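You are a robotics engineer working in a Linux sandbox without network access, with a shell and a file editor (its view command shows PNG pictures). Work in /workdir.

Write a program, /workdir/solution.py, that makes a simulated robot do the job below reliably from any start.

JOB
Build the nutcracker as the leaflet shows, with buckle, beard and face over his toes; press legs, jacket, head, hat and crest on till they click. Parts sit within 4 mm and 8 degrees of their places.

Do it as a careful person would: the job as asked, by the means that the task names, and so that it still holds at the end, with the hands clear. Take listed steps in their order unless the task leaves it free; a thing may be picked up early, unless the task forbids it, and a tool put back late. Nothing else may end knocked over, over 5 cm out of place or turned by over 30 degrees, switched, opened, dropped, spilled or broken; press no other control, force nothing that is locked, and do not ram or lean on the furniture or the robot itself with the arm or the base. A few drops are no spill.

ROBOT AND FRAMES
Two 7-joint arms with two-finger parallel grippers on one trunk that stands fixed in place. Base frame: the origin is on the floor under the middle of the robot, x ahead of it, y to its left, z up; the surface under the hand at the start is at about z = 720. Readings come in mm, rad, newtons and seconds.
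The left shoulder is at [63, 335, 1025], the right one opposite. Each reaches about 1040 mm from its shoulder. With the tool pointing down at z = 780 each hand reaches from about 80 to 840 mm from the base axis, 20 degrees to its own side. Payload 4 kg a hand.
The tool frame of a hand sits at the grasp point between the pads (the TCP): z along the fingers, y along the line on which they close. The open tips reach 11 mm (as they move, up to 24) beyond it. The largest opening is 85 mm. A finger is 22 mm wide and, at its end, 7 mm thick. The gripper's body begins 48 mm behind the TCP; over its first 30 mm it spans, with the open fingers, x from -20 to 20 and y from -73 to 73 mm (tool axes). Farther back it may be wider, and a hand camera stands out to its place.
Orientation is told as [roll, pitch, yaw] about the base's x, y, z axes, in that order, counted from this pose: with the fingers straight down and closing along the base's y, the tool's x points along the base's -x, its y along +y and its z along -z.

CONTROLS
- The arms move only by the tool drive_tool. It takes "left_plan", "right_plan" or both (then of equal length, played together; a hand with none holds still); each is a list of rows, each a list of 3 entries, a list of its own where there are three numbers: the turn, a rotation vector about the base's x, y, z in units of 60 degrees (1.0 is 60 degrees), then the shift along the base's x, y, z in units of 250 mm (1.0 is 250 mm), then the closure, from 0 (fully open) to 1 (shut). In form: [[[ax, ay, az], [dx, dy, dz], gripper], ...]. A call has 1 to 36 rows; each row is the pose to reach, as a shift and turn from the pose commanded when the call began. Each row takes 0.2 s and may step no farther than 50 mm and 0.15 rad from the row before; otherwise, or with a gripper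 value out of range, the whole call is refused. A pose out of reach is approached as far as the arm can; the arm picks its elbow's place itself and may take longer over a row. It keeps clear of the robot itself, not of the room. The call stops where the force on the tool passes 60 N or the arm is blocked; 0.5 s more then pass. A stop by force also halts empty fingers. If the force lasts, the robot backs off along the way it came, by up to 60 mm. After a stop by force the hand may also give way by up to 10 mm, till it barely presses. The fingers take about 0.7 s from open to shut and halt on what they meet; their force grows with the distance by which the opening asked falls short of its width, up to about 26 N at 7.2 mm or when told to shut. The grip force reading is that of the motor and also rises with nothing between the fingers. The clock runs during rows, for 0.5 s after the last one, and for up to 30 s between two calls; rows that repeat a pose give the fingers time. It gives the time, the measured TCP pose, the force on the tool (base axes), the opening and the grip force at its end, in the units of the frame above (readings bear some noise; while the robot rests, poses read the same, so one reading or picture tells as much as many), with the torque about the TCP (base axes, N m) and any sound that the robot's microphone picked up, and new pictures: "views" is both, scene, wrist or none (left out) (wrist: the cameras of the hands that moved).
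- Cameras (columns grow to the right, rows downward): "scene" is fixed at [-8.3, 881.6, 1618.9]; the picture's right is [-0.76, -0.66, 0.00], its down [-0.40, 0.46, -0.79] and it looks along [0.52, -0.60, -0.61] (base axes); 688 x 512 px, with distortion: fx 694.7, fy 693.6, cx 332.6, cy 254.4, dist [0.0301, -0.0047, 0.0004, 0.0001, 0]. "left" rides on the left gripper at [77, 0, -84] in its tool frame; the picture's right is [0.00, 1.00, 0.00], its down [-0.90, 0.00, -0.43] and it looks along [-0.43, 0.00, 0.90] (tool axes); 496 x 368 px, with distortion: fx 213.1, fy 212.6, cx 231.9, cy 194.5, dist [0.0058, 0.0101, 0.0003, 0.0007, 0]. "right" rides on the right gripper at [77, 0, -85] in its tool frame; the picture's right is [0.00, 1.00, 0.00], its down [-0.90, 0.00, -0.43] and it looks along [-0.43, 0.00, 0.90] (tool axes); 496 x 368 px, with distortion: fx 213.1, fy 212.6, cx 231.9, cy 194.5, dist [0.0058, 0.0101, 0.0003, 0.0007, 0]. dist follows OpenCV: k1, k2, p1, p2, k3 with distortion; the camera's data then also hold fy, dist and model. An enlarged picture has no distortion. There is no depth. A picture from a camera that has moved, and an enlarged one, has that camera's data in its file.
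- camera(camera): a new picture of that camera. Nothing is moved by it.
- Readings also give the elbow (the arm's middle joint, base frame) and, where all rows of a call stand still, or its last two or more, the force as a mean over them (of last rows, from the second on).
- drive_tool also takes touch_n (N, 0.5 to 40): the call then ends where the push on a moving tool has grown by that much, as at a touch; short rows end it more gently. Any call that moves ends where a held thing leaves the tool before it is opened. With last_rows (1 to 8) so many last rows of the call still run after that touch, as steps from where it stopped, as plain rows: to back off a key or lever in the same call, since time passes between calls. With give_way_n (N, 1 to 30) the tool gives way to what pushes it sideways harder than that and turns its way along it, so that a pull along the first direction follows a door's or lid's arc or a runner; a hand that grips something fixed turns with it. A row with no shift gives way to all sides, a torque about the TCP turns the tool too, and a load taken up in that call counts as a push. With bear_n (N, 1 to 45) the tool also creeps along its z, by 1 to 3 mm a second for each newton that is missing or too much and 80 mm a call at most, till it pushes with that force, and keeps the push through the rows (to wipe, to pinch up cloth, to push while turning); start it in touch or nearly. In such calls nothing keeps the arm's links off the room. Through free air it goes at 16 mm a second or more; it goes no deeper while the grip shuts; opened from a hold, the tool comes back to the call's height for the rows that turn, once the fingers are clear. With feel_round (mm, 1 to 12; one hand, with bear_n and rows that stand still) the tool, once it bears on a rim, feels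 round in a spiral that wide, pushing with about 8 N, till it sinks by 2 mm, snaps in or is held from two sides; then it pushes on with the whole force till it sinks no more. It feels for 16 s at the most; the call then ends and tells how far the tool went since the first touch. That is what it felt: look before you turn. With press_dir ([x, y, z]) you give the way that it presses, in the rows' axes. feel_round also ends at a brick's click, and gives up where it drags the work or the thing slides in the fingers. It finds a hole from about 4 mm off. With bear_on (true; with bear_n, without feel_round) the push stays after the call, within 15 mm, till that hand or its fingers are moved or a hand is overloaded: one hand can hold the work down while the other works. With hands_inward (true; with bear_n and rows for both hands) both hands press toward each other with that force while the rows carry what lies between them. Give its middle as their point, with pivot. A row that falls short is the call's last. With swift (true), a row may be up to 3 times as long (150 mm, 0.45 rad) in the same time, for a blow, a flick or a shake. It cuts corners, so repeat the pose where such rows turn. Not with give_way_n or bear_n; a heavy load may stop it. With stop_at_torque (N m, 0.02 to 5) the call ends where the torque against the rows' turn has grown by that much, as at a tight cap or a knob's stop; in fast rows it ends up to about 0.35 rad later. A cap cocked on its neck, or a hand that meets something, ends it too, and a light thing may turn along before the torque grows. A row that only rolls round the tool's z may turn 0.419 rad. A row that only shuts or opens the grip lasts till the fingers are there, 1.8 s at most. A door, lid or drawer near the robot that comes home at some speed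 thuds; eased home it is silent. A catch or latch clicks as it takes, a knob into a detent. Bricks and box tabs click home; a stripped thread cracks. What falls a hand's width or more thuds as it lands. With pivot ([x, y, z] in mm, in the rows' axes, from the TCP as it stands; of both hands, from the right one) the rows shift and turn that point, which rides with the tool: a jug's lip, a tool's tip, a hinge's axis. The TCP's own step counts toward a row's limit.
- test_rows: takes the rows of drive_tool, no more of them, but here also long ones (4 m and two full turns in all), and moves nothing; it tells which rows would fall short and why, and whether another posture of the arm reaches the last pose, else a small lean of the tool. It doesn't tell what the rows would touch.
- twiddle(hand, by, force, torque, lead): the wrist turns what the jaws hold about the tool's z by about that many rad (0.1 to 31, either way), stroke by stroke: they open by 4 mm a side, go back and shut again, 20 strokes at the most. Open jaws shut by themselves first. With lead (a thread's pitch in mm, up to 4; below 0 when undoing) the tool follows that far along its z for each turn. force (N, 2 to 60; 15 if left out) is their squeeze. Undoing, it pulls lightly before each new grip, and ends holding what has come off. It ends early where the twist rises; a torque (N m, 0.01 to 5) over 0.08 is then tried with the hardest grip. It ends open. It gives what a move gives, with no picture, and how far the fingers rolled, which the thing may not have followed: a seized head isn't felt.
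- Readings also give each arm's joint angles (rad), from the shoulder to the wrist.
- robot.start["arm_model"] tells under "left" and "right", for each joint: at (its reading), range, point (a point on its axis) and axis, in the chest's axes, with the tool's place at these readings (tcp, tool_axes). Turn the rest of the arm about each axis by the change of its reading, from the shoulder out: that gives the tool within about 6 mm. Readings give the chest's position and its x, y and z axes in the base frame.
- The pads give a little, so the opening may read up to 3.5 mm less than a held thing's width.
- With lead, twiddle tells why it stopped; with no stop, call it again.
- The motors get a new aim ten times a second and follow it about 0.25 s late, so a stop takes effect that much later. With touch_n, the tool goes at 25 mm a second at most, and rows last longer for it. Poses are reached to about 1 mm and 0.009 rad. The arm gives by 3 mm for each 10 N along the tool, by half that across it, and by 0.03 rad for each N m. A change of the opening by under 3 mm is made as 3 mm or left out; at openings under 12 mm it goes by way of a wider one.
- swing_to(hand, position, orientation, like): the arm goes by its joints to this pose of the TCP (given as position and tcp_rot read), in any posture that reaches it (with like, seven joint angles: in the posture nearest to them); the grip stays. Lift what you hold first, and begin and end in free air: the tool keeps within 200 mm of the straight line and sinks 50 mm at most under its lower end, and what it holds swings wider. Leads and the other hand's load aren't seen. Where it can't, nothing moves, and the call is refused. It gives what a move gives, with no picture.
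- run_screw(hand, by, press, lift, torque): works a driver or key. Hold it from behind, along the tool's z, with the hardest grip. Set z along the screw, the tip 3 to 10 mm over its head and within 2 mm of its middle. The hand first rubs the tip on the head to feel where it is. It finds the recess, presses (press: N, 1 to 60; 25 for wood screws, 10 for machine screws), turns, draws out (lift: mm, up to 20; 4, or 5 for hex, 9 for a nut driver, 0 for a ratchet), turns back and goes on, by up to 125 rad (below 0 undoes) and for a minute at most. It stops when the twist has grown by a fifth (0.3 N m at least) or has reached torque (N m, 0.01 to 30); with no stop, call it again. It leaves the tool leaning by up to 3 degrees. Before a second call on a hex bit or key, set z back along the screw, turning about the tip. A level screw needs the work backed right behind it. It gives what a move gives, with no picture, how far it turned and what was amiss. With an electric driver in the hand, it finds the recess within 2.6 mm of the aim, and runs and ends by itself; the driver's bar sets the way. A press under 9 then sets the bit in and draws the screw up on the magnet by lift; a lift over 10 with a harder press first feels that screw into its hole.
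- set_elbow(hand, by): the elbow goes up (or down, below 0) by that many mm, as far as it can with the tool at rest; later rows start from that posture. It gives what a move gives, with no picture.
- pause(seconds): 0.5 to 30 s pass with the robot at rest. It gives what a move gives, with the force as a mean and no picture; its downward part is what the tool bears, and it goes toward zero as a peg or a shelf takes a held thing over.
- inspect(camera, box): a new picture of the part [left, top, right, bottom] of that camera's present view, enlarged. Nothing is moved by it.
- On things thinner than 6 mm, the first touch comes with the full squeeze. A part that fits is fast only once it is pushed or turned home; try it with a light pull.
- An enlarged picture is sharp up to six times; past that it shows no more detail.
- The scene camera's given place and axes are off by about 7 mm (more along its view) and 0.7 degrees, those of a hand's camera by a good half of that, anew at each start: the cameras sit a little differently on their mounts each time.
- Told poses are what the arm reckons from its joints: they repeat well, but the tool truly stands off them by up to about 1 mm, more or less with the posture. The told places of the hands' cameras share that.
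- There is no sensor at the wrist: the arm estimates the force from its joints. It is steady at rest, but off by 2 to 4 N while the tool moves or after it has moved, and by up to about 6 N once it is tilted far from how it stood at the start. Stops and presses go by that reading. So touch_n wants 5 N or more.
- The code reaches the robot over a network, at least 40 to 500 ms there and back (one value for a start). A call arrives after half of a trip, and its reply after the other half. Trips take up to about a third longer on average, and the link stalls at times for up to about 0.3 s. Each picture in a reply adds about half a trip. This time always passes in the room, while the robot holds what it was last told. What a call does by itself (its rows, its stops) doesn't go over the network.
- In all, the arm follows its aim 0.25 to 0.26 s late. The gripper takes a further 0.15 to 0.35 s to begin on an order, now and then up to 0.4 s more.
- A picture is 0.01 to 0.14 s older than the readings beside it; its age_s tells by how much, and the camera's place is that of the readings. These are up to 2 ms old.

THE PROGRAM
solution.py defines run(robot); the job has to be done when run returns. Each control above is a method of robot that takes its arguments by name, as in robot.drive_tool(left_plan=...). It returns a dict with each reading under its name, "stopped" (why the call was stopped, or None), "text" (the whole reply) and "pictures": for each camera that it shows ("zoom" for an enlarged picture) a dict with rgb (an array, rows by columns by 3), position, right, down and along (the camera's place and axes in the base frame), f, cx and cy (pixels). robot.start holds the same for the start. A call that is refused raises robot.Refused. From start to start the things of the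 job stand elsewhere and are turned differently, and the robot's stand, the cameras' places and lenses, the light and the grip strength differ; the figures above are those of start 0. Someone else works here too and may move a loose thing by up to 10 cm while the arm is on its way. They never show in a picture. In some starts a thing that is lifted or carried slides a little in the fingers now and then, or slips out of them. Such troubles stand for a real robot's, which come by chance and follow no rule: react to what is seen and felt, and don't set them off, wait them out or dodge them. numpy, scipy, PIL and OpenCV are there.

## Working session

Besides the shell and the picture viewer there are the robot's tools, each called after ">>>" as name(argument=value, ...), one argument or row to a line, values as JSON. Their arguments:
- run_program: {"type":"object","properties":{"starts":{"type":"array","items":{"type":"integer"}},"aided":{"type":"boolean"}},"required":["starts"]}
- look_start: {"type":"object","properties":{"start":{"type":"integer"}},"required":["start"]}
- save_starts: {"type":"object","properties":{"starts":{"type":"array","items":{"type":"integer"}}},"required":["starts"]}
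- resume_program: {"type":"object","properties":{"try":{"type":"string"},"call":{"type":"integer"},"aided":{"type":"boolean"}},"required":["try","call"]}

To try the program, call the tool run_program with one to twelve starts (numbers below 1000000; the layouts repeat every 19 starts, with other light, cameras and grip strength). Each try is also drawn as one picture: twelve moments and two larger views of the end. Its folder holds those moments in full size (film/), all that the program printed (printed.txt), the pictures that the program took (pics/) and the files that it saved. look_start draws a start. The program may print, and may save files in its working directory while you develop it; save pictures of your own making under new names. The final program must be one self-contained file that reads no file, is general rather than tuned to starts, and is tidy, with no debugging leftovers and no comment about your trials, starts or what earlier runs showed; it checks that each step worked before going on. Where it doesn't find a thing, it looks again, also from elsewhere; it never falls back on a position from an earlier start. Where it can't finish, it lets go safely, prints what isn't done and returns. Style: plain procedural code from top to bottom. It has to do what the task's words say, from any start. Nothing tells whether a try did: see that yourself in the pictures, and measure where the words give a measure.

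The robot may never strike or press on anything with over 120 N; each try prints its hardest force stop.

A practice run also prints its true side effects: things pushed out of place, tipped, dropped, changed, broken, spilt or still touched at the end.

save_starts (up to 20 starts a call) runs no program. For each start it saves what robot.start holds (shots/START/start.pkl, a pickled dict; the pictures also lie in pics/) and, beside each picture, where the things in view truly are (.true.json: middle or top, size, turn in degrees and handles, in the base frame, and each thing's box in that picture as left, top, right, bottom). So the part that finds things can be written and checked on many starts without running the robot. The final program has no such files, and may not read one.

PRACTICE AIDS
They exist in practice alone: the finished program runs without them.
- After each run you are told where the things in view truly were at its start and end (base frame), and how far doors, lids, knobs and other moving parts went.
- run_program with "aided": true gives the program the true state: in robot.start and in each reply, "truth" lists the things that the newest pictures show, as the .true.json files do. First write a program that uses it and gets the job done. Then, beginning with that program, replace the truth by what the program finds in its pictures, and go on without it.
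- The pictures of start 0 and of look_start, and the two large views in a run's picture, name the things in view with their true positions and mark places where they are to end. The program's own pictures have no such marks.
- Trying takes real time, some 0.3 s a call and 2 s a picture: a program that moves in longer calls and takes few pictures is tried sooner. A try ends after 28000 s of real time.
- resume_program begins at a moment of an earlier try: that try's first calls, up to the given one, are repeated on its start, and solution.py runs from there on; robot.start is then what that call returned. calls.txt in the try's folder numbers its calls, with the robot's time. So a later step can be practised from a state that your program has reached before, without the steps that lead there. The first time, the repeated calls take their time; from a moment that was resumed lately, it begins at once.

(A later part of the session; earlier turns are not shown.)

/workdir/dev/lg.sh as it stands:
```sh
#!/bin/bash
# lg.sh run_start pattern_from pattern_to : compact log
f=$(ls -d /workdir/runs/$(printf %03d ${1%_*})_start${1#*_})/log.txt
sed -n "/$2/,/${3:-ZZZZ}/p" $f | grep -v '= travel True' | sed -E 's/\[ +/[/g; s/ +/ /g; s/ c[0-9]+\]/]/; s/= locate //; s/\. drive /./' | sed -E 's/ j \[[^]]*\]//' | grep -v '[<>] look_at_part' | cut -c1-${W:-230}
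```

View /tmp/a.png

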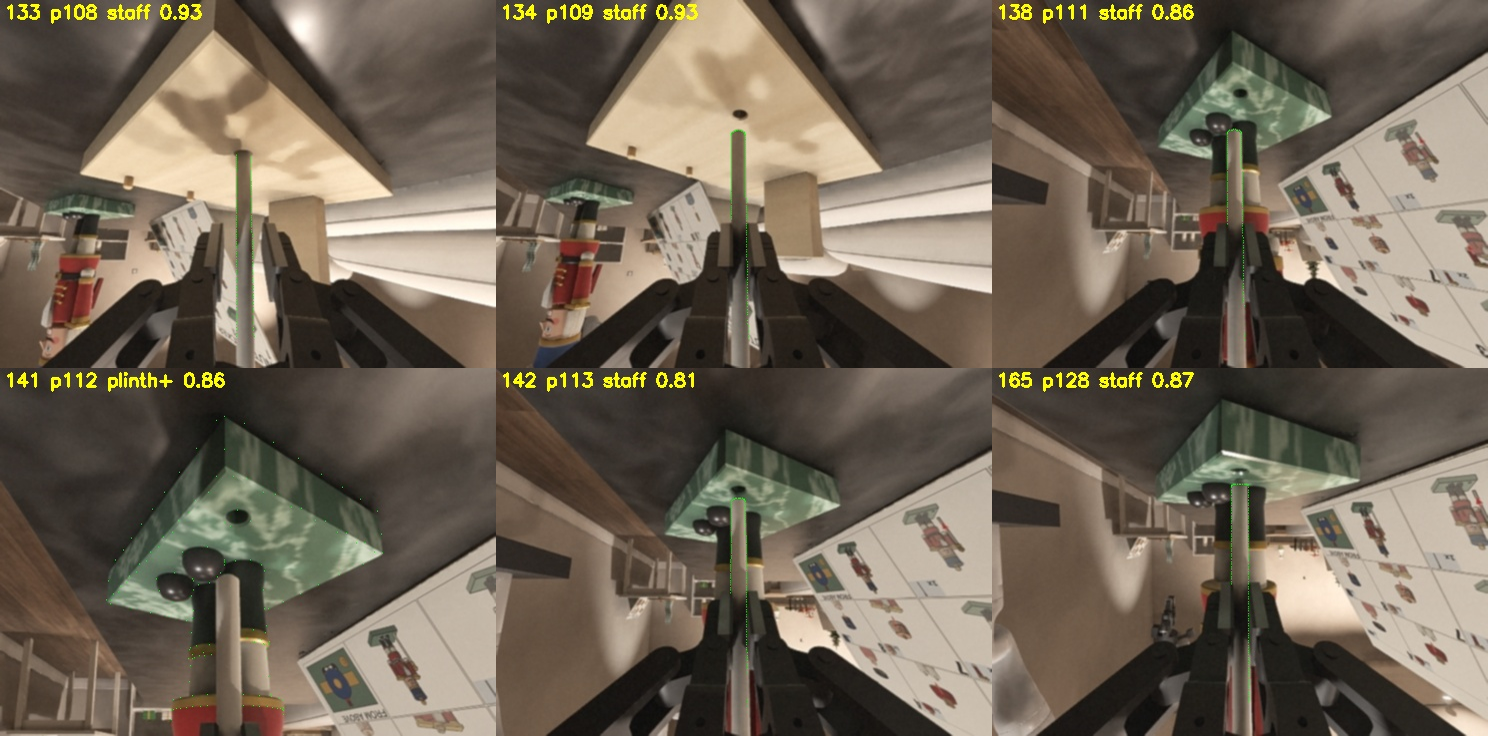

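```bash
cd /workdir && W=170 dev/lg.sh 20_15 'fit_part staff' | grep -v 'holds_steady\|n170\|n96' | tail -n 22; cat src/d_look.py
```

```text
[571 t881] = look_at_load True hold [-55.2 -0.8 -40.4]zyz[0.4 66.7 0.5]
[572 t881] f239 p172 plinth+ q0.85 e0.81 c0.92 n3 [627.6 16.9 719.7][-0.1 -0.1 -117.1] ERR [0.7 -0. 0.2] yaw -0 tilt 0/0
[572 t881] = measure_figure [624.1 71.3 724.6][-0.1 -0.1 -87.2]
[574 t881] .l 9 [623.6 86.2 817.6] F [-0.6 0.5 0.9] gap 8.7 
[575 t887] f240 p173 staff q0.83 e0.91 c0.39 n1 [623.8 71. 750.8][-0.1 0. -87.3] ERR [0. -10. 9.3] yaw -0 tilt 0/20
[575 t887] = look_at_load True hold [-55.3 -0.6 -40.4]zyz[0.4 66.6 0.5]
[576 t887] .l 2 [624.2 87.1 815.4] F [-1.3 1. 3.6] gap 8.7 
[577 t889] .l 12 {'touch_n': 8} [624.4 87.3 815.5] F [-0.2 -0.1 2.2] gap 8.7 ["stopped in row 4 (left hand): the force on the tool changed by as much as was asked; the co
[578 t891] .l 14 {'bear_n': 9} [625.2 86.9 815. ] F [0.5 1.5 8.4] gap 8.7 
[579 t894] .l 2 [624.8 86.7 814.9] F [2.6 0.1 5.1] gap 8.7 
[579 t895] < put_on blocked
Stopped: the staff would not go on. Not done: staff.
[579 t895] > put_aside left
[581 t895] .l 21 [642.4 -185.4 825.6] F [-1.2 -0.2 2.7] gap 8.7 ['heard: thud']
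[582 t901] .l 15 {'touch_n': 7} [644.1 -185.2 817.8] F [-0.1 -0.5 2.5] gap 8.7 ["stopped in row 6 (left hand): the force on the tool changed by as much as was asked; the 
[583 t903] .l 1 [644.1 -185. 819. ] F [-0.9 -0.4 3.9] gap 22.3 
[584 t904] .l 7 [641.4 -138.4 862.5] F [-0.1 0.4 0.8] gap 22.3 
[584 t907] < put_aside True
[584 t907] > park left
[586 t907] .l 20 [429.5 599.9 999.8] F [-0.2 -2.3 0.9] gap 22.3 
[586 t912] > park right
[588 t912] .r 3 [429.9 -599.8 1000.2] F [-1. 0.6 0.5] gap 33.1 


# ---------------------------------------------------------------- looking for things

SURE, LIKELY = 0.75, 0.62
ALIKE = {'leg': 1, 'hat': 1, 'crest': 1, 'staff': 1, 'skirt': 90}       # degrees after which a part looks the same
ROLL_STEP = {'leg': 360, 'hat': 360, 'crest': 360, 'staff': 360, 'skirt': 30, 'jacket': 22.5, 'head': 30, 'arm': 45}
TELLTALE = {'plinth': ('green', 30), 'leg': ('gold', 6), 'skirt': ('red', 15), 'belt': ('gold', 4), 'jacket': ('red', 20),
            'arm': ('red', 9), 'head': ('skin', 13), 'hat': ('blue', 15), 'crest': ('gold', 6),
            'staff': ('gold', 7)}       # a colour and the size of its patch
HANG = 3       # degrees by which an arm hangs inward
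ON_BOARD = {'leg 1': shift(60, -85, 21), 'leg 2': shift(60, -25, 21), 'belt': shift(-45, 5, 21),
            'staff': shift(-40, -55, 5), 'arm 1': shift(33.3, 75, 110) @ turn('y', HANG),
            'arm 2': shift(-33.3, 75, 110) @ turn('z', 180) @ turn('y', HANG)}
LOOSE = ['hat', 'jacket', 'skirt', 'head', 'crest']


def blockers(hand, pose, point, radius, without):
    """The solids of the hand, its load and the other things that could stand between its camera and the point."""
    gap = reading(hand, 'finger_gap')
    normals = np.repeat(np.eye(3), 2, 0) * np.tile([-1, 1], 3)[:, None]
    solids = [np.c_[normals, box * np.tile([-1, 1], 3)] for box in hand_boxes(gap)[:5]]
    solids = moved_solids(solids, pose) + moved_solids(solids[:3], pose @ np.diag([1, -1, 1, 1]))
    eye = apply(pose, hand.mount[:3, 3])
    line = np.linspace(eye, point, 30)
    for name, where in JOB.poses.items():
        model, where = model_of(name), pose @ hand.hold if name == hand.load else where
        if name not in without and norm(line - apply(where, model.middle)).min() < model.radius + radius:
            solids += moved_solids(model.solids, where)
    return solids


def snap(hand, points=None, margin=0, without=()):
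    """A picture from the hand's camera, enlarged to the points and so many mm round them."""
    lens = hand.lens
    lens.pose = tool(hand) @ hand.mount @ hand.eye_error
    middle = half = lens.size / 2
    if points is not None:
        pixels, local = project(lens, points)
        extent = np.ptp(pixels, axis=0) + 2 * margin * lens.f / max(local[:, 2].min(), 50)
        half = half * np.clip(max(extent / lens.size), 1 / 6, 1)
        middle = np.clip((pixels.min(0) + pixels.max(0)) / 2, half, lens.size - half)
    reply = JOB.robot.inspect(camera=hand.name, box=np.r_[middle - half, middle + half].round().astype(int).tolist())
    view = view_of(reply['pictures']['zoom'], hand.eye_error, hand.gain)
    if points is not None:
        view.blockers = blockers(hand, tool(hand), points.mean(0), norm(np.ptp(points, axis=0)) / 2, without)
    return view


def ray(view, pixels):
    return np.concatenate([(pixels - view.centre) / view.f, np.ones_like(pixels[..., :1])], -1) @ view.pose[:3, :3].T


def at_height(view, pixels, height):
    rays = ray(view, pixels)
    return view.pose[:3, 3] + rays * (height - view.pose[2, 3]) / np.minimum(rays[..., 2:], -1e-3)


def support(name, point):
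    """The height of what a loose thing would rest on at this point."""
    for base, half, height in (('board', (85, 115), 21), ('plinth', (65, 47), 24)):
        if name in STEPS and base in JOB.poses:
            if (np.abs(apply(inverse(JOB.poses[base]), point)[:2]) < half).all():
                return JOB.table + height
    return JOB.table


def resting_poses(name):
    """Every way in which the thing can rest on the plane z = 0 about the origin."""
    kind = kind_of(name)
    if kind == 'leaflet':
        return [turn('z', yaw) for yaw in range(-130, -49, 4)]
    step = 5 if kind in ('board', 'plinth', 'staff') else 10
    standing = [] if kind in ('arm', 'staff') else [0] if ALIKE.get(kind) == 1 else range(0, ALIKE.get(kind, 360), step)
    rolls = np.arange(0, 360 if kind != 'skirt' else 90, ROLL_STEP[kind]) if kind in ROLL_STEP else []
    lies = [pose for roll in rolls for pose in lying(kind, roll)[:1 + (name in JOB.fallen)]]
    return ([turn('z', yaw) for yaw in standing]
            + [turn('z', yaw) @ pose for pose in lies for yaw in range(0, 360, step if len(lies) < 4 else 15)])


def nearest_alike(name, pose, old, view):
    """Of the poses in which the part looks the same in this view, the one turned least from the old one."""
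    step = 1 if faceless(name, apply(inverse(pose), view.pose[:3, 3])) else ALIKE.get(kind_of(name), 360)
    offset = old[:3, :3].T @ pose[:3, :3]
    angle = np.degrees(np.arctan2(offset[0, 1] - offset[1, 0], offset[0, 0] + offset[1, 1]))
    return pose @ turn('z', step * round(angle / step))


def about(point, rotation):
    return shift(point) @ rotation @ shift(-point)


def rest_slack(name):
    lean = {'arm': 2.5, 'staff': 1.5, 'leg': 0.6}.get(kind_of(name), 0.3)
    return 5, 5, 1.0 if lean > 1 else 0.3, lean, lean, 8


def patches(name, view):
    """Pixels at which the thing's telltale colour stands out on the table, the strongest first."""
    colour, size = TELLTALE[kind_of(name)]
    pixels = np.float32(np.dstack(np.meshgrid(*map(np.arange, view.size))))
    ground = at_height(view, pixels, JOB.table + 20)
    weight = np.float32((np.abs(ground[..., :2] - [735, 50]) < [255, 750]).all(-1))
    for other, pose in sorted(JOB.poses.items(), key=lambda item: item[0] != 'board'):
        if other not in (name, 'plinth') and all(other != hand.load for hand in HANDS.values()):
            outline, local = project(view, apply(pose, model_of(other).corners))
            if local[:, 2].min() > 20:
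                hull = cv2.convexHull(np.int32(outline.round()))
                fade = (0.4 if colour in ('gold', 'skin') else 1) if other == 'board' else 0
                cv2.fillConvexPoly(weight, hull, fade)
                cv2.polylines(weight, [hull], True, fade, 5)
    spread = size / pixel_size(view, at_height(view, view.centre, JOB.table))
    like = view.like[..., COLOURS.index(colour)] * (ramp(view.rgb.max(2), 70, 170) if colour in ('gold', 'skin') else 1)
    strength = cv2.GaussianBlur(like * weight, (0, 0), spread) - cv2.GaussianBlur(like * (weight > 0), (0, 0), 3 * spread)
    peaks = np.argwhere((strength == maximum_filter(strength, int(4 * spread) + 3)) & (strength > 0.03))
    return np.float64(sorted(peaks, key=lambda peak: -strength[tuple(peak)])).reshape(-1, 2)[:6, ::-1]


def leads(name, model, view):
    """The poses of the thing that best agree with a wide picture, each with its rough score."""
    rests = resting_poses(name)
    if kind_of(name) not in TELLTALE:
        spots = np.array([[750, y, JOB.table] for y in range(-600, 601, 200)])
        return [best_shifts(model, view, [shift(spot) @ pose for pose in rests], (200, 110, 0), 10)[0]
                for spot in spots[in_picture(view, spots)]]
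    colour, size = TELLTALE[kind_of(name)]
    rests = rests[::1 + len(rests) // 150]
    marks = [apply(pose, model_of(name).skin[model_of(name).colour == COLOURS.index(colour)].mean(0)) for pose in rests]
    found = []
    for pixel in patches(name, view):
        floor = support(name, at_height(view, pixel, JOB.table + 30))
        guesses = [shift(at_height(view, pixel, floor + mark[2]) - mark) @ pose for pose, mark in zip(rests, marks)]
        found.append(best_shifts(model, view, guesses, (10 + size, 10 + size, 0), 2 + size / 10)[0])
    return found


def find(name, overviews):
    """Looks closely at the best leads in these (hand, picture) pairs. Tells whether the thing is there."""
    riders = {'plinth': JOB.placed, 'board': ON_BOARD}.get(name, {})
    model, rests = with_riders(name, riders), resting_poses(name)
    ranked = sorted(((score, pose, hand) for hand, view in overviews for pose, score in leads(name, model, view)),
                    key=lambda lead: -lead[0])
    best, size = Bag(quality=0), model_of(name).radius
    for score, pose, hand in ranked[:4]:
        if best.quality > SURE and score < 0.9 * ranked[0][0]:
            break
        view = snap(hand, apply(pose, model.corners), 15 + size / 5, without=[name, *riders])
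        hub = model_of(name).middle * UP
        under = shift(*apply(pose, hub)[:2], support(name, apply(pose, hub)))
        guesses = [pose] + [under @ rest for rest in rests if size < 100]
        fit = locate(model, view, guesses, (8 + size / 10, 8 + size / 10, 0), 1 + size / 40,
                     rest_slack(name) if size < 100 else (10, 10, 2, 0.3, 0.3, 8), tries=6)
        best = max(best, fit, key=lambda option: option.quality)
    if best.quality > LIKELY:
        set_pose(name, best.pose)
    return best.quality > LIKELY


def with_riders(name, riders):
    """One model of a thing and all that sits on it."""
    return merged([(model_of(name), np.eye(4))] + [(model_of(rider), place) for rider, place in riders.items()])


def overview(hand, y, x=575, tilt=28):
    """A wide picture of the table from above its near edge, or None where the hand can't get there."""
    pose = shift(x, y, 1025) @ turn('y', -tilt) @ turn('z', 180) @ DOWN
    if hand.load is None:
        hand.opening = 85
    if clearance(hand, pose[None], 85, obstacles(hand.load), hand.load is not None)[0] > 15 and travel(hand, pose):
        return snap(hand)


def search_for(name):
    """Looks for the thing all over the table, from one place after another."""
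    last = JOB.poses.get(name, np.eye(4))[1, 3]
    stands = [(hand, y * hand.side, x, tilt) for hand in HANDS.values()
              for y, x, tilt in ((300, 575, 28), (80, 540, 30), (440, 650, 28), (200, 650, 18))]
    for hand, y, x, tilt in sorted(stands, key=lambda stand: abs(stand[1] - last) + 2 * stand[2] + 300 * bool(stand[0].load)):
        view = overview(hand, y, x, tilt)
        if view and find(name, [(hand, view)]):
            return
    raise GiveUp(f'the {name} is nowhere to be seen')


def balance(hand, view):
    """Takes the camera's colour cast from the grey of the table."""
    spots = np.mgrid[580:900:8, -500:600:8, :1].reshape(3, -1).T + JOB.table * UP
    colours = sample(view.rgb, project(view, spots[in_picture(view, spots)])[0])
    grey = colours[(np.ptp(colours, axis=1) < 0.3 * colours.max(1)) & (colours.max(1) > 30)]
    hand.gain = np.median(grey / grey.mean(1, keepdims=True), axis=0) ** 0.85
    view.like = likeness(view.rgb / hand.gain)


def survey(names):
    views = [(hand, overview(hand, 300 * hand.side)) for hand in HANDS.values()]
    views = [(hand, view) for hand, view in views if view]
    for hand, view in views:
        balance(hand, view)
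    for name in names:
        if not find(name, views):
            search_for(name)
            return survey(names[names.index(name) + 1:])
        if name == 'board':
            JOB.poses.update({part: JOB.poses['board'] @ place for part, place in ON_BOARD.items()})


def viewpoints(hand, point, distance):
    """Tool poses whose camera has the point at this distance, clear of the fingers."""
    out = point - hand.shoulder
    outward = np.degrees(np.arctan2(out[1], out[0]))
    spot = apply(hand.mount, distance * unit(np.array([0, -0.12, 1])))
    return np.array([shift(point) @ turn('z', outward + side) @ turn('y', -tilt) @ turn('z', roll) @ DOWN @ shift(-spot)
                     for side, tilt in [(0, 0), (0, 20), (0, 40), (-50, 25), (50, 25), (-30, 45), (30, 45)]
                     for roll in range(0, 360, 20)])


def solve_eye(hand, shots, marks):
    """Fits the camera's true seat on the hand, and the plinth's place, to where its marks were seen."""
    start = JOB.poses['plinth']

    def unpack(x):
        return frame(spin(x[3:6] / 500), x[:3]), start @ frame(spin(x[9] / 100 * UP), x[6:9])

    def misses(x):
        eye_error, plinth = unpack(x)
        out = [x[:6] / 5, [plinth[2, 3] - JOB.table]]
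        for view, pixels in shots:
            view.pose = view.told @ eye_error
            seen, local = project(view, apply(plinth, marks))
            out.append(((seen - pixels) * local[:, 2:] / view.f / 0.3).ravel())
        return np.concatenate(out)

    result = least_squares(misses, np.zeros(10), loss='soft_l1')
    hand.eye_error, plinth = unpack(result.x)
    set_pose('plinth', plinth)
    return np.abs(result.fun[7:]).mean() * 0.3


def calibrate(hand):
    """Measures how the camera truly sits on the hand, from pictures of the plinth taken from different sides."""
    model = MODELS['plinth']
    marks = np.array([[x, y, 23] for x in (-65, 65) for y in (-47, 47)] + [[0, 0, 36]])
    shots, tried = [], []
    for distance in (250, 200, 260, 190, 230, 210, 250, 200, 240, 220, 200, 250):
        plinth = JOB.poses['plinth']
        centre = apply(plinth, 24 * UP)
        poses = viewpoints(hand, centre, distance)
        looks = unit(centre - (poses @ hand.mount)[:, :3, 3])
        cost = effort(hand, poses) + 4 * ramp(-looks[:, 2], 0.8, 0.6)
        for earlier, look in tried:
            cost += 2 * ramp(np.sum(poses[:, :3, :3] * earlier[:3, :3], (1, 2)), 1.5, 3) + ramp(looks @ look, 0.75, 1)
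        cost += 0.2 * ramp(np.sum(poses[:, :3, :3] * tool(hand)[:3, :3], (1, 2)), 3, -1)
        cost[(clearance(hand, poses, 85, obstacles()) < 30) | (above_table(poses, hand_boxes(85)) < 100)] = np.inf
        best = cost.argmin()
        tried.append((poses[best], looks[best]))
        if np.isinf(cost[best]) or not travel(hand, poses[best]):
            continue
        view = snap(hand, apply(plinth, model.corners), 16, without=['plinth'])
        guesses = [plinth @ turn('z', yaw) for yaw in (-4, 0, 4)]
        fit = locate(model, view, guesses, (15, 15, 9), 3, (10, 10, 10, 2, 2, 5), np.eye(3))
        if fit.quality < LIKELY:
            search_for('plinth')
            shots = []
            continue
        pose = refine(model, fit.pose, view, np.eye(3), np.array([10, 10, 10, 3, 3, 3]), 1)
        shots.append((view, project(view, apply(pose, marks))[0]))
        if solve_eye(hand, shots, marks) > 0.7:
            shots = shots[-1:]
            solve_eye(hand, shots, marks)
        if len(shots) == 5:
            return JOB.poses['plinth'][2, 3]
    raise GiveUp(f'the {hand.name} camera could not be measured in')


def faceless(name, eye):
    """Whether this is the head and an eye at this point of its frame sees only hair, which doesn't tell its turn."""
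    return name == 'head' and unit(eye - 25 * UP)[1] > 0.25


def stand_to_see(hand, name, pose, sides):
    """Takes the camera to where it sees a part at this pose from about one of these sides. Tells whether it got there."""
    middle = model_of(name).middle
    poses = viewpoints(hand, apply(pose, middle), 170 + 1.2 * model_of(name).radius)
    eyes = unit(apply(inverse(pose), (poses @ hand.mount)[:, :3, 3]) - middle)
    astray = norm(eyes[:, None] - unit(np.array(sides, float))).min(1)
    cost = effort(hand, poses) + 3 * astray + 0.3 * ramp(np.sum(poses[:, :3, :3] * tool(hand)[:3, :3], (1, 2)), 3, -1)
    cost[(clearance(hand, poses, hand.opening, obstacles()) < 25) | (astray > 0.9)] = np.inf
    return any(np.isfinite(cost[i]) and travel(hand, poses[i]) for i in np.argsort(cost)[:6])


def simplest_fit(model, view, axes, *trials):
    """Of several searches, each given as (guesses, span, slack), the first that explains the picture about as well as any."""
    best = Bag(quality=-1)
    for guesses, span, slack in trials:
        if best.quality < 0.86:
            fit = locate(model, view, guesses, span, 1.5, slack, axes, keep=len(trials[0][0]))
            best = fit if fit.quality > best.quality + 0.06 else best
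    return best


def look_at_part(hand, name, thorough):
    """Measures a resting part from where the hand stands. Tells whether it is about where it was thought to be."""
    model, old = model_of(name), JOB.poses[name]
    middle = apply(old, model.middle * UP)
    span = 12 if thorough else 6
    view = snap(hand, apply(old, model.corners), span + 3, without=[name])
    guesses = [about(middle, turn('z', yaw)) @ old for yaw in (0, -6, 6)]
    fit = locate(model, view, guesses, (span, span, 0), 1.5, rest_slack(name))
    if thorough and (name in LOOSE + ['belt'] or old[2, 2] < 0.7 or fit.quality < SURE):
        under = shift(middle[0], middle[1], support(name, middle))
        others = [under @ pose for pose in resting_poses(name) if (pose[2, 2] > 0.7) == (old[2, 2] > 0.7) or fit.quality < SURE]
        fit = locate(model, view, guesses + others, (span, span, 0), 2, rest_slack(name), tries=6)
    if fit.quality > LIKELY:
        JOB.poses[name] = nearest_alike(name, fit.pose, old, view)
    return fit.quality > LIKELY


def look_at_load(hand, lean=0):
    """Measures how the part sits in the fingers. Tells whether it could be made out there.

    It may be as it was, or have slid down or swung about the pads, or have shifted in any way.
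    """
    if not still_held(hand):
        return False
    name, now = hand.load, tool(hand)
    model, old, axes = model_of(name), now @ hand.hold, now[:3, :3]
    view = snap(hand, apply(old, model.corners), 12, without=[name])
    pads = now @ shift(0, 0, tip(reading(hand, 'finger_gap')) - 12)
    sinking = unit(axes[:, 1] * axes[2, 1] - UP)

    def swung(axis, degrees):
        return pads @ turn(axis, degrees) @ inverse(pads)

    steady = [swung('x', -lean * share) @ old for share in ((1, 0.8, 0.55, 0.3, 0) if lean else (0,))]
    slid = [shift(far * sinking) @ swung('y', swing) @ pose for pose in steady[::2]
            for far in (0, 2, 4, 6, 8, 11, 14, 18, -3, -6) for swing in sorted(range(-32, 33, 4), key=abs)]
    shifted = [swung('y', swing) @ swung(axis, degrees) @ old for swing in range(-40, 41, 10)
               for axis in 'xz' for degrees in (-20, -10, 0, 10, 20)]
    shifted += [old @ turn('z', roll) for roll in (-20, -12, -6, 6, 12, 20)]
    slack = (1, 0.7, 1, 2, 2, 1) if lean else (0.5, 0.5, 0.4, 0.5, 0.4, 0.7)
    best = simplest_fit(model, view, axes, (steady, (0, 0, 0), slack),
                        (slid, (0, 0, 0), (1, 0.7, 1.2, 2 if lean else 1, 2.5, 1)), (shifted, (12, 3, 12), (4, 2, 4, 5, 6, 5)))
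    if best.quality > LIKELY:
        hand.hold = inverse(now) @ nearest_alike(name, best.pose, old, view)
    return best.quality > LIKELY


def look_at_place(hand, name, wanted):
    """Measures a part that has been put on, from elsewhere too if it seems amiss. Gives its pose, how much too high
    it is and whether it is near enough to the wanted pose; None if it isn't seen there."""
    model, hangs, miss = model_of(name), kind_of(name) == 'arm', None
    sides = [(0.4, 1, 0.7), (0.4, -1, 0.7), (1, 0, 0.7)] if hangs else [(0.7, -1, 0.9), (-0.7, -1, 0.9)]
    middle = shift(model.middle * UP)
    JOB.poses[name] = wanted
    for look in range(3):
        if look or hangs:
            stand_to_see(hand, name, wanted, sides)
        view = snap(hand, apply(wanted, model.corners), 12, without=[name])
        fit = simplest_fit(model, view, np.eye(3), ([wanted], (0, 0, 0), (1.2, 1.2, 1.2, 1, 1, 2)),
                           ([shift(4 * UP) @ wanted], (4.5, 4.5, 7.5), (3, 3, 2, 2, 2, 4)))
        if fit.quality > LIKELY:
            pose = nearest_alike(name, fit.pose, wanted, view)
            off, askew = apart(pose @ middle, wanted @ middle)
            miss = Bag(pose=pose, high=(pose @ middle - wanted @ middle)[2, 3], right=off < 3.5 and askew < 7)
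            if miss.right:
                break
        JOB.shunned.append((hand, tool(hand)))
    return miss


def still_held(hand):
    return reading(hand, 'finger_gap') > 4
```

```bash
cd /workdir && cat src/c_arm.py
```

```text
# ---------------------------------------------------------------- what the program knows

JOB = Bag()
HANDS = {}
DOWN = frame(np.diag([-1.0, 1.0, -1.0]))
UPPER_ARM, FOREARM, WRIST_TO_TCP = 420.8, 314.4, 309.5


class GiveUp(Exception):
    pass


def begin(robot):
    vars(JOB).update(robot=robot, reply=robot.start, table=720.0, poses={}, placed={}, shunned=[], grips={}, top=None,
                     fallen=set(), cramped=False, clicked=False)
    for name, side in (('left', 1), ('right', -1)):
        picture = robot.start['pictures'][name]
        hand = HANDS[name] = Bag(name=name, side=side, shoulder=np.array([61, 333 * side, 1025.0]), opening=85.0,
                                 eye_error=np.eye(4), gain=np.array([1.04, 1, 0.95]), load=None, hold=None)
        hand.lens = view_of(picture, hand.eye_error, hand.gain)
        hand.mount = inverse(tool(hand)) @ hand.lens.told


def kind_of(name):
    return name.split()[0]


def model_of(name):
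    return MODELS[kind_of(name)]


def reading(hand, what):
    return np.array(JOB.reply[f'{hand.name}_{what}'], float)


def tool(hand):
    return frame(Rot.from_euler('xyz', reading(hand, 'tcp_rot')).as_matrix(), reading(hand, 'position')) @ DOWN


def set_pose(name, pose):
    """Notes where a thing is; the figure goes with its plinth."""
    JOB.poses[name] = pose if name in STEPS else levelled(pose)
    if name == 'plinth':
        JOB.poses.update({part: JOB.poses[name] @ place for part, place in JOB.placed.items()})


# ---------------------------------------------------------------- reach and clearance

def tip(gap):
    """How far the finger tips stand beyond the TCP at this opening."""
    return np.sqrt(57.15 ** 2 - (gap / 2 - 5) ** 2) - 32.1


def hand_boxes(gap):
    """The hand as boxes (x from, to, y from, to, z from, to) in the tool frame, each mirrored in y."""
    g, t = gap / 2, tip(gap)
    wide = max(g + 36, 70)
    knuckle = -47 - 11 * ramp(gap, 66, 35)
    return np.array([[-11, 11, g, g + 7.5, t - 38, t], [-8, 8, g, g + 14, t - 40, t - 6],
                     [-20, 20, 0.6 * g, g + 35, -60, t - 39], [-20, 20, -wide, wide, -90, knuckle],
                     [-20, 20, -min(g + 46, wide), min(g + 46, wide), -70, -47],
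                     [-27, 27, -39, 39, -230, -88], [-38, 38, -27, 27, -230, -99], [-54, -29, -18, 18, -120, -82],
                     [37, 98, -14, 14, -124, -81], [0, 80, -47, 47, -172, -137], [-52, 52, -52, 52, -360, -230]])


def load_boxes(name):
    return np.array([np.c_[rings.min((0, 1)), rings.max((0, 1))].ravel()
                     for colour, rings in SHAPES[kind_of(name)] if colour != 'hole'])


def box_distance(poses, boxes, points, mirror=True):
    """For each pose, the least distance from its boxes to the points (below 0 where they overlap)."""
    middles, halves = np.float32(boxes[:, ::2] + boxes[:, 1::2]) / 2, np.float32(boxes[:, 1::2] - boxes[:, ::2]) / 2
    low, high = (middles - halves).min(0) - 40, (middles + halves).max(0) + 40
    out = np.full(len(poses), 40.0)
    for i, pose in enumerate(np.float32(poses)):
        local = pose[:3, :3].T @ points.T - (pose[:3, 3] @ pose[:3, :3])[:, None]
        if mirror:
            local[1] = np.abs(local[1])
        local = local[:, ((local > low[:, None]) & (local < high[:, None])).all(0)]
        if local.size:
            out[i] = min(40, (np.abs(local - middles[:, :, None]) - halves[:, :, None]).max(1).min())
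    return out


def above_table(poses, boxes):
    """How far the lowest corner of the boxes stands above the table."""
    up = poses[..., 2, :3].copy()
    up[..., 1] = -np.abs(up[..., 1])
    lowest = np.minimum(up[..., None, :] * boxes[..., ::2], up[..., None, :] * boxes[..., 1::2]).sum(-1).min(-1)
    return poses[..., 2, 3] + lowest - JOB.table


def obstacles(without=None):
    """Points on everything that stands on the table."""
    clouds = [np.array([[0, 0, 0]])]
    for name, pose in JOB.poses.items():
        if name != without:
            model = model_of(name)
            every = max(1, round((4.5 / SPACING.get(kind_of(name), 2)) ** 2))
            clouds.append(apply(pose, np.vstack([model.skin[::every], model.edge[model.sharp][::3]])))
    points = np.vstack(clouds)
    points = np.float32(points[np.abs(points[:, 2] - JOB.table) > 0.5])
    return Bag(points=points, tree=cKDTree(points))


def posture(hand, poses):
    """The arm with its elbow up: wrist and elbow, stretch, wrist bend, the forearm's roll and the whole roll."""
    fingers = poses[..., :3, 2]
    wrist = poses[..., :3, 3] - WRIST_TO_TCP * fingers
    stretch, out = norm(wrist - hand.shoulder), unit(wrist - hand.shoulder)
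    along = np.clip((UPPER_ARM ** 2 - FOREARM ** 2 + stretch ** 2) / (2 * stretch), 0, UPPER_ARM - 0.5)[..., None]
    hinge = unit(np.cross(UP, out))
    lift = np.sqrt(UPPER_ARM ** 2 - along ** 2) * np.cross(out, hinge)
    forearm = unit(wrist - hand.shoulder - along * out - lift)
    across = np.cross(hinge, forearm)
    cosine = np.sum(forearm * fingers, -1)
    closing = poses[..., :3, 1]
    closing = closing - (np.sum(closing * forearm, -1) / (1.0001 + cosine))[..., None] * (forearm + fingers)
    return Bag(wrist=wrist, hub=hand.shoulder + along * out, lift=lift, hinge=hinge, stretch=stretch,
               bend=np.arccos(cosine.clip(-1, 1)),
               roll=np.arctan2(np.sum(fingers * hinge, -1), np.sum(fingers * across, -1)),
               twist=np.arctan2(np.sum(closing * across, -1), -np.sum(closing * hinge, -1)))


def in_reach(arm):
    return (arm.stretch > 290) & (arm.stretch < 733.5) & (arm.bend < 1.95)


def wrap(angle):
    return (angle + np.pi) % (2 * np.pi) - np.pi


def effort(hand, poses):
    """How awkward the poses are for the arm; endless where it can't reach them, or a little above them."""
    arm = posture(hand, poses)
    raised = norm(arm.wrist + 30 * UP - hand.shoulder)
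    cost = (1.2 * ramp(raised, 660, 730) ** 2 + ramp(arm.bend, 1.6, 1.95) + 0.3 * ramp(arm.bend, 0.4, 0.1)
            + 0.5 * ramp(np.abs(wrap(arm.twist - arm.roll)), 2.2, np.pi) + 0.5 * ramp(np.abs(arm.roll), 1.2, 2.2)
            + 0.4 * np.arccos(-poses[..., 2, 2].clip(-1, 1)) ** 2 + ramp(arm.hub[..., 2] + arm.lift[..., 2], 1425, 1445))
    failures = sum((np.sum(poses[..., :3, :3] * pose[:3, :3], (-1, -2)) > 2.8) & (norm(poses[..., :3, 3] - pose[:3, 3]) < 45)
                   for shunned_hand, pose in JOB.shunned if shunned_hand is hand)
    fair = in_reach(arm) & (raised < 733) & (poses[..., 2, 2] < 0.2) & (hand.side * arm.wrist[..., 1] > -180)
    return np.where(fair & (failures < 3), cost + 2 * failures, np.inf)


def clearance(hand, poses, gap, cloud, loaded=False):
    """The least room around the hand, its forearm and, if loaded, what it holds."""
    boxes = hand_boxes(gap)
    room = np.minimum(box_distance(poses, boxes, cloud.points), above_table(poses, boxes))
    if loaded:
        room = np.minimum(room, box_distance(poses @ hand.hold, load_boxes(hand.load), cloud.points, mirror=False))
        corners = apply(hand.hold, model_of(hand.load).corners)
        room = np.minimum(room, (poses[:, 2, :3] @ corners.T).min(1) + poses[:, 2, 3] - JOB.table)
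    arm = posture(hand, poses)
    sideways = norm(arm.lift)[:, None] * arm.hinge
    elbows = np.array([arm.hub + arm.lift * np.cos(a) + sideways * np.sin(a) for a in (-0.9, 0, 0.9)])
    spots = np.array([arm.wrist + (elbows - arm.wrist) * share for share in (0.2, 0.45, 0.7, 1)])
    return np.minimum(room, cloud.tree.query(spots, distance_upper_bound=100)[0].min((0, 1)) - 55)


# ---------------------------------------------------------------- moving

def between(start, end, turns=0, step=20, angle=0.12):
    """Poses from after start up to end: a straight shift, the shortest swing and a roll with extra whole turns."""
    axis = np.cross(start[:3, 2], end[:3, 2])
    swing = unit(axis) * np.arctan2(norm(axis), start[:3, 2] @ end[:3, 2])
    roll = rotvec((spin(swing) @ start[:3, :3]).T @ end[:3, :3])[2] + 2 * np.pi * turns
    way = end[:3, 3] - start[:3, 3]
    count = int(np.ceil(max(norm(way) / step, np.hypot(norm(swing), roll) / angle, 1)))
    shares = np.arange(1, count + 1)[:, None] / count
    poses = np.tile(np.eye(4), (count, 1, 1))
    poses[:, :3, :3] = spin(shares * swing) @ start[:3, :3] @ spin(shares * roll * UP)
    poses[:, :3, 3] = start[:3, 3] + shares * way
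    return poses


def rows_of(hand, start, poses):
    """The poses as rows; a turn goes on counting past half a circle."""
    rows, before = [], np.zeros(3)
    for pose in poses:
        short = rotvec(pose[:3, :3] @ start[:3, :3].T)
        before = min(short, short - 2 * np.pi * unit(short), key=lambda vector: norm(vector - before))
        rows.append([(before / np.radians(60)).tolist(), ((pose[:3, 3] - start[:3, 3]) / 250).tolist(),
                     float(np.clip(1 - hand.opening / 85, 0, 1))])
    return {f'{hand.name}_plan': rows}


def drive(hand, poses, **options):
    """Plays the poses as rows. Tells whether all were reached with no stop."""
    start, poses = tool(hand), list(poses)
    while poses:
        count = next((i for i, pose in enumerate(poses) if i == 36 or apart(start, pose)[1] > 150), len(poses))
        JOB.reply = JOB.robot.drive_tool(**rows_of(hand, start, poses[:count]), **options)
        JOB.clicked |= 'snap' in JOB.reply['text']
        if JOB.reply['stopped'] or 'as far as the arm can' in JOB.reply['text']:
            return False
        start, poses = poses[count - 1], poses[count:]
    return True


def slide(hand, pose, step=20, **options):
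    """A short straight move."""
    return drive(hand, [*between(tool(hand), pose, step=step, angle=0.08), pose], **options)


def settle(hand, pose, point=np.zeros(3)):
    """Nudges the hand until this point of the tool frame stands where the pose has it."""
    for share in (1, 0.7, 0.7, 0.7):
        now = tool(hand)
        miss = apply(pose, point) - apply(now, point)
        if apart(now, pose)[1] > 0.8:
            slide(hand, pose)
        elif norm(miss * [1, 1, 0.5]) > 0.8:
            slide(hand, shift(miss * share) @ now)


def fingers(hand, opening):
    hand.opening = opening
    drive(hand, [tool(hand)])
    return float(reading(hand, 'finger_gap'))


def reachable(hand, poses):
    """Asks the robot whether the arm can follow these poses from where it stands."""
    picked = np.unique(np.linspace(0, len(poses) - 1, min(len(poses), 36)).round().astype(int))
    try:
        return 'every row is in reach' in JOB.robot.test_rows(**rows_of(hand, tool(hand), np.array(poses)[picked]))['text']
    except JOB.robot.Refused:
        return False


def ways_out(hand, pose, room, margin, wanted):
    """About so many chains of straight moves from this pose into the open, with no less room on the way than there."""
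    home = unit((hand.shoulder - pose[:3, 3]) * [1, 1, 0])
    usual = [UP, UP + 0.5 * home, -pose[:3, 2], UP + 1.5 * home, 0.2 * UP + home]
    around = [apply(turn('z', heading), home) + rise * UP for heading in range(0, 360, 30) for rise in (0.1, 1)]
    chain, reached, roots = [pose], [], []
    found = [chain] if room(pose[None])[0] >= margin else []
    for _ in range(5):
        least = min(room(chain[-1][None])[0] - 1, margin)
        for directions in (usual, around):
            for direction in unit(np.array(directions)):
                poses = np.array([shift(direction * far) @ chain[-1] for far in np.r_[7, 15:330:15]])
                rooms = np.full(len(poses), -np.inf)
                for part in np.split(np.arange(len(poses)), [2, 8]):
                    rooms[part] = np.where(in_reach(posture(hand, poses[part])), room(poses[part]), -np.inf)
                    if rooms[part].min() < least:
                        break
                good = np.cumprod(rooms >= least) > 0
                found += [chain + [out] for out in poses[good & (rooms >= margin)][::3]]
                reached += [(chain + [out], spare) for out, spare in zip(poses[good], rooms[good])]
            if len(found) >= wanted:
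                return found
        if not reached:
            break
        roots.append(chain[-1][:3, 3])
        chain = max(reached, key=lambda end: 20 * min(end[1], margin) + norm(end[0][-1][:3, 3] - roots).min())[0]
    return found


def routes(hand, goal):
    """Yields clear routes to the goal, the shortest first: the poses out of the start's surroundings, the extra
    turns on the way across, and the poses into the goal's."""
    start, cloud = tool(hand), obstacles(hand.load)
    gap = max(hand.opening, reading(hand, 'finger_gap'))
    joints = reading(hand, 'joint angles')
    rolled = hand.side * (joints[6] + joints[4])

    def room(poses):
        return clearance(hand, poses, gap, cloud, hand.load is not None)

    def length(chains):
        places = np.array([pose[:3, 3] for pose in chains[0] + chains[1]])
        off_table = 340 * ramp(places[:, 0], 570, 400).max() if hand.load else 0
        return norm(np.diff(places, axis=0)).sum() + off_table

    twists = [np.unwrap(np.r_[rolled, posture(hand, between(start, goal, turns)).twist])[-1] for turns in (0, -1, 1)]
    roll = np.clip(posture(hand, goal).roll, -1.6, 1.6)
    windings = sorted((abs(twist - roll) - 0.5 * (turns == 0), turns) for twist, turns in zip(twists, (0, -1, 1)))
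    for margin, wanted in ((22, 8), (10, 8), (8, 150)):
        outs, ins = [ways_out(hand, pose, room, margin, wanted) for pose in (start, goal)]
        pairs = sorted(product(outs[::1 + len(outs) // 80], [chain[::-1] for chain in ins[::1 + len(ins) // 80]]), key=length)
        for _, turns in windings[:2]:
            given = 0
            for out, into in pairs[:20] + pairs[20::1 + len(pairs) // (100 + wanted)]:
                poses = between(out[-1], into[0], turns)
                if (in_reach(posture(hand, poses)).all() and room(poses[2::5]).min(initial=40) >= margin
                        and room(poses).min() >= margin):
                    yield out, turns, into
                    given += 1
                    if given == 2:
                        break


def along(stops, step, angle, turns=0):
    """Poses that lead through the stops, with a halt at each."""
    return [pose for start, end in zip(stops, stops[1:]) if turns or max(apart(start, end)) > 0.01
            for pose in [*between(start, end, turns, step, angle), end]]


def travel(hand, goal, then=()):
    """Goes to the goal by a clear route, provided that the arm can go on from there through the poses in then."""
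    other = HANDS['left' if hand.name == 'right' else 'right']
    mine, theirs = [other.side * np.r_[pose[1, 3], posture(hand, pose).wrist[1]] for pose in (goal, tool(other))]
    if theirs.min() - mine.max() < 400 and apart(tool(other), park_pose(other))[0] > 30:
        park(other)
    for out, turns, into in routes(hand, goal):
        across = [out[-1], into[0]]
        if reachable(hand, along(out, 40, 0.2) + along(across, 40, 0.2, turns) + along(into, 40, 0.2) + [goal, *then]):
            speed = (45, 0.14) if hand.load else (75, 0.3)
            poses = along(out, 30, 0.12) + along(across, *speed, turns) + along(into, 30, 0.12)
            return drive(hand, poses + [goal], swift=hand.load is None)
    return False


def park_pose(hand):
    return shift(430, 600 * hand.side, 1000) @ turn('y', -5) @ turn('z', 180) @ DOWN


def tangled(hand):
    """Whether the arm has wound itself into a posture that hems it in."""
    joints = reading(hand, 'joint angles')
    return abs(joints[0]) > 2 or joints[1] < 0 or abs(joints[2]) > 1.8 or abs(joints[4]) > 2 or joints[5] < 0


def park(hand):
    """Takes the hand out of the other's way, and untangles its arm."""
    pose = park_pose(hand)
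    if travel(hand, pose) and not tangled(hand):
        return
    if apart(tool(hand), pose)[0] > 100 and not travel(hand, frame(tool(hand)[:3, :3], pose[:3, 3])):
        raise GiveUp(f'the {hand.name} arm finds no way back')
    angles = Rot.from_matrix((pose @ DOWN)[:3, :3]).as_euler('xyz')
    JOB.reply = JOB.robot.swing_to(hand=hand.name, position=pose[:3, 3].tolist(), orientation=angles.tolist(),
                                   like=[-0.7, 0.3, 0, 1.7, 0, 1.1, 0.7])


def within_reach(hand, pose):
    """The pose, drawn toward the shoulder as far as the arm needs."""
    arm = posture(hand, pose)
    return shift(unit((hand.shoulder - arm.wrist) * [1, 1, 0]) * max(0, arm.stretch - 720) * 1.15) @ pose
```

```bash
cd /workdir && cat dev/wrap.py dev/resume_hook.py dev/t_state.py; grep -n '^58[01]\b' runs/020_start15/calls.txt | cut -c1-300; ls runs/020_start15 | grep -v '^[ptf][0-9]'
```

```text
# ================= development only: logging =================
import pickle as _pk, time as _tm, os as _os, sys as _sys
np.set_printoptions(precision=1, suppress=True, linewidth=200)
_N = Bag(call=0, pic=0, fit=0, depth=0, t0=_tm.process_time())
def _d(T):
    if T[2, 2] > 0.7: r = Rot.from_matrix(T[:3, :3]).as_euler('xyz', degrees=True)
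    else: r = Rot.from_matrix(T[:3, :3]).as_euler('ZYZ', degrees=True)
    return f"{T[:3, 3]}{'' if T[2, 2] > 0.7 else 'zyz'}{r}"
def _log(*a): print(f"[{_N.call} t{JOB.reply.get('time', 0):.0f} c{_tm.process_time() - _N.t0:.0f}]" + ' ' * _N.depth, *a, flush=True)
class _Rec:
    def __init__(self, robot): self.r = robot; self.start = robot.start; self.Refused = robot.Refused
    def __getattr__(self, k):
        def call(**kw):
            _N.call += 1
            try: r = getattr(self.r, k)(**kw)
            except self.Refused as e:
                _log('REFUSED', k, e); raise
            if k == 'inspect':
                _N.pic += 1
                _pk.dump(r['pictures']['zoom'], open(f'p{_N.pic:03d}.pkl', 'wb'))
                _N.truth = r.get('truth')
                if _N.truth is not None: _pk.dump(r['truth'], open(f't{_N.pic:03d}.pkl', 'wb'))
            elif k == 'test_rows':
                if 'every row is in reach' not in r['text']: _log('test:', r['text'][:260].replace('\n', ' / '))
            else:
                h = kw.get('hand') or ('right' if 'right_plan' in kw else 'left')
                ex = [l for l in r['text'].split('\n') if l and not l.startswith(('left_', 'right_', 'chest', 'time', 'left joints', 'right joints', 'truth'))]
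                o = {a: b for a, b in kw.items() if 'plan' not in a and a not in ('press_dir', 'swift')}
                _log('.', k[:5], h[0], len(kw.get(h + '_plan', [])), o or '', np.array(r[h + '_position']), 'F', np.array(r[h + '_force']), 'gap', r[h + '_finger_gap'], 'j', np.array(r[h + '_joint angles']), ex or '')
            return r
        return call
def _trace(name, show):
    f = globals()[name]
    def g(*a, **k):
        if show is None: _log('>', name, *[x.name if hasattr(x, 'side') else x for x in a if isinstance(x, (str, bool, int, float)) or hasattr(x, 'side')])
        _N.depth += 1
        try: r = f(*a, **k)
        finally: _N.depth -= 1
        if show is not None: _log('=', name, show(r, *a, **k))
        elif r is not None: _log('<', name, r)
        return r
    globals()[name] = g
def _overlay(model, pose, view):
    im = (255 * (view.rgb / 255) ** 0.8).astype(np.uint8)
    for u, v in project(view, apply(pose, visible(model, pose, view, 900).edge))[0]: cv2.circle(im, (int(u + .5), int(v + .5)), 0, (0, 255, 0), 1)
    return im
_WORD = dict(leaflet='leaflet', board='board', plinth='plinth', leg='leg', skirt='skirt', belt='belt', jacket='jacket', arm='arm', head='head', hat='tall hat', crest='crest', staff='staff')
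def _err(kind, pose):
    kind = kind.rstrip('+')
    if not getattr(_N, 'truth', None) or kind not in _WORD: return ''
    c = apply(pose, MODELS[kind].middle)
    ts = [t for t in _N.truth if t['name'].endswith(_WORD[kind])]
    if not ts: return 'ERR unseen'
    t = min(ts, key=lambda t: norm(c - t['centre']))
    yaw = (np.degrees(np.arctan2(pose[1, 0], pose[0, 0])) - t['yaw'] + 180) % 360 - 180
    step = ALIKE.get(kind, 360); yaw = (yaw + step / 2) % step - step / 2
    return f"ERR {c - t['centre']} yaw {yaw:.0f} tilt {np.degrees(np.arccos(pose[2, 2].clip(-1, 1))):.0f}/{t['tilt']}"
def _show_locate(r, model, view, guesses, *a, **k):
    _N.fit += 1; e = evidence(model, r.pose, view)
    kind = getattr(model, 'tag', None) or next((n for n, m in MODELS.items() if m is model), 'figure')
    im = _overlay(model, r.pose, view); cv2.putText(im, f'{_N.fit} p{_N.pic} {kind} {r.quality:.2f}', (4, 18), 0, 0.6, (255, 255, 0), 2)
    cv2.imwrite(f'f{_N.fit:03d}.jpg', im[..., ::-1])
    _pk.dump((kind, dict(JOB.placed), _N.pic, view.pose, view.blockers, view.gain if hasattr(view, 'gain') else None, guesses, a, k, r), open(f'f{_N.fit:03d}.pkl', 'wb'))
    return f'f{_N.fit} p{_N.pic} {kind} q{r.quality:.2f} e{e[0] / e[1]:.2f} c{e[2] / e[3]:.2f} n{len(guesses)} {_d(r.pose)} {_err(kind, r.pose)}'
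_with_riders = with_riders
def with_riders(name, riders):
    m = _with_riders(name, riders); m.tag = name + '+'; return m
_view_of = view_of
def view_of(picture, eye_error, gain):
    v = _view_of(picture, eye_error, gain); v.gain = gain; return v
_trace('locate', _show_locate)
_trace('solve_eye', lambda r, hand, shots, marks: f"{len(shots)} res {r:.2f} eye {hand.eye_error[:3, 3]} {np.degrees(rotvec(hand.eye_error[:3, :3])).round(2).tolist()} plinth {_d(JOB.poses['plinth'])}")
_trace('plan', lambda r, name, goals, holder=None: r and f"{name} {r.hand.name} w{r.width:.1f} lean{r.lean} tilt {np.degrees(np.arccos(-(r.start@r.grip)[2, 2].clip(-1, 1))):.0f} at {(r.start@r.grip)[:3, 3]} goal {r.goal} end {_d(r.end)}")
_trace('look_at_load', lambda r, hand, lean=0: f"{r} hold {_d(DOWN @ hand.hold)}")
_trace('measure_figure', lambda r, *a: r is not None and _d(r))
_trace('look_at_place', lambda r, *a: r and f'{_d(r.pose)} high {r.high:.1f} right {r.right}')
_trace('travel', lambda r, hand, goal, *a, **k: f"{r} {hand.name}")
for _n in 'fit_part take set_down put_on lose search_for find calibrate park make_sure look_at_part push_down put_aside holds_steady'.split(): _trace(_n, None)
_fit_part = fit_part
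def fit_part(name):
    if name in JOB.placed: return
    _pk.dump((_N.call, {k: v for k, v in vars(JOB).items() if k not in ('robot', 'reply', 'grips', 'shunned')}, {h: {k: v for k, v in vars(x).items() if k != 'lens'} for h, x in HANDS.items()}), open(f"state_{name.replace(' ', '')}.pkl", 'wb'))
    return _fit_part(name)
_run = _main = run
def run(robot):
    _stdout = _sys.stdout
    _sys.stdout = open('log.txt', 'w')
    try:
        if _os.path.exists('/workdir/dev/hook.py'):
            exec(open('/workdir/dev/hook.py').read(), globals())
        _run(_Rec(robot))
    finally:
        _sys.stdout.close(); _sys.stdout = _stdout
        print(''.join(l for l in open('log.txt') if not l.startswith('['))[-600:])
def _run(robot):
    call, job, hands = _pk.load(open(STATE,'rb'))
    _N.call = call
    r = robot.pause(seconds=0.5)
    r = dict(r, pictures={n: robot.camera(camera=n)['pictures'][n] for n in ('left','right')})
    robot.start = r
    _begin = globals()['begin']
    def begin(robot):
        _begin(robot); vars(JOB).update(job)
        for h in hands: vars(HANDS[h]).update(hands[h])
    globals()['begin'] = begin
    globals()['get_bearings'] = lambda: None
    _main(robot)
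import sys,pickle,time,warnings; warnings.simplefilter('ignore'); sys.path.insert(0,'/workdir'); sys.path.insert(0,'/workdir/dev')
import main as M
from main import *
SPARE=14
np.set_printoptions(precision=1,suppress=True,linewidth=200)
def load_state(run,part):
    r,s=run.split('_'); begin(Bag(start=pickle.load(open(f'/workdir/shots/{int(s)%19}/start.pkl','rb'))))
    call,job,hands=pickle.load(open(f'/workdir/runs/{int(r):03d}_start{s}/state_{part}.pkl','rb'))
    vars(JOB).update(job)
    for h in hands: vars(HANDS[h]).update(hands[h])
def takes(name,top=6):
    g=grips_of(kind_of(name)); cloud=obstacles(name); rows=[]
    for hand in HANDS.values():
        for st in turned_copies(name,JOB.poses[name]):
            P=st@g.pose; e=effort(hand,P)
            for i in np.flatnonzero(np.isfinite(e)):
                if above_table(P[i],hand_boxes(g.width[i]))<1.3: continue
                room=min(clearance(hand,np.array([P[i],shift(25*UP)@P[i]]),g.width[i],cloud).min(),clearance(hand,np.array([P[i]@shift(0,0,-f) for f in (0,30,60)]),min(85,g.width[i]+SPARE),cloud).min())
                rb=min(box_distance(np.array([P[i]@shift(0,0,-f) for f in (0,30,60)]+[shift(25*UP)@P[i]]),hand_boxes(min(85,g.width[i]+SPARE)),cloud.points))
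                rows.append((rb,room,hand.name,g.width[i],g.dislike[i],g.lean[i],e[i],posture(hand,P[i]).stretch,P[i][:3,2],P[i][:3,1]))
    rows.sort(key=lambda r:-r[0]); print(name,len(g.pose),'grips',len(rows),'reachable',sum(r[1]>1 for r in rows),'free')
    for r in rows[:top]: print('  box %.1f room %.1f %s w%.0f dis%.1f lean%d eff%.1f str%.0f'%r[:8],(r[8]*100).round(),(r[9]*100).round())
def why(name,pose,gap):
    out=[]
    for other in JOB.poses:
        if other==name: continue
        pts=np.float32(apply(JOB.poses[other],model_of(other).skin))
        for k,b in enumerate(hand_boxes(gap)):
            d=box_distance(pose[None],b[None],pts)[0]
            if d<9: out.append(f'{other}/b{k}:{d:.1f}')
    return out
580:580 896.2 s test_rows
581:581 901.1 s drive_tool
calls.txt
film
film.png
log.txt
pics
printed.txt
solution.py
state_arm1.pkl
state_arm2.pkl
state_belt.pkl
state_crest.pkl
state_hat.pkl
state_head.pkl
state_jacket.pkl
state_leg1.pkl
state_leg2.pkl
state_skirt.pkl
state_staff.pkl
```

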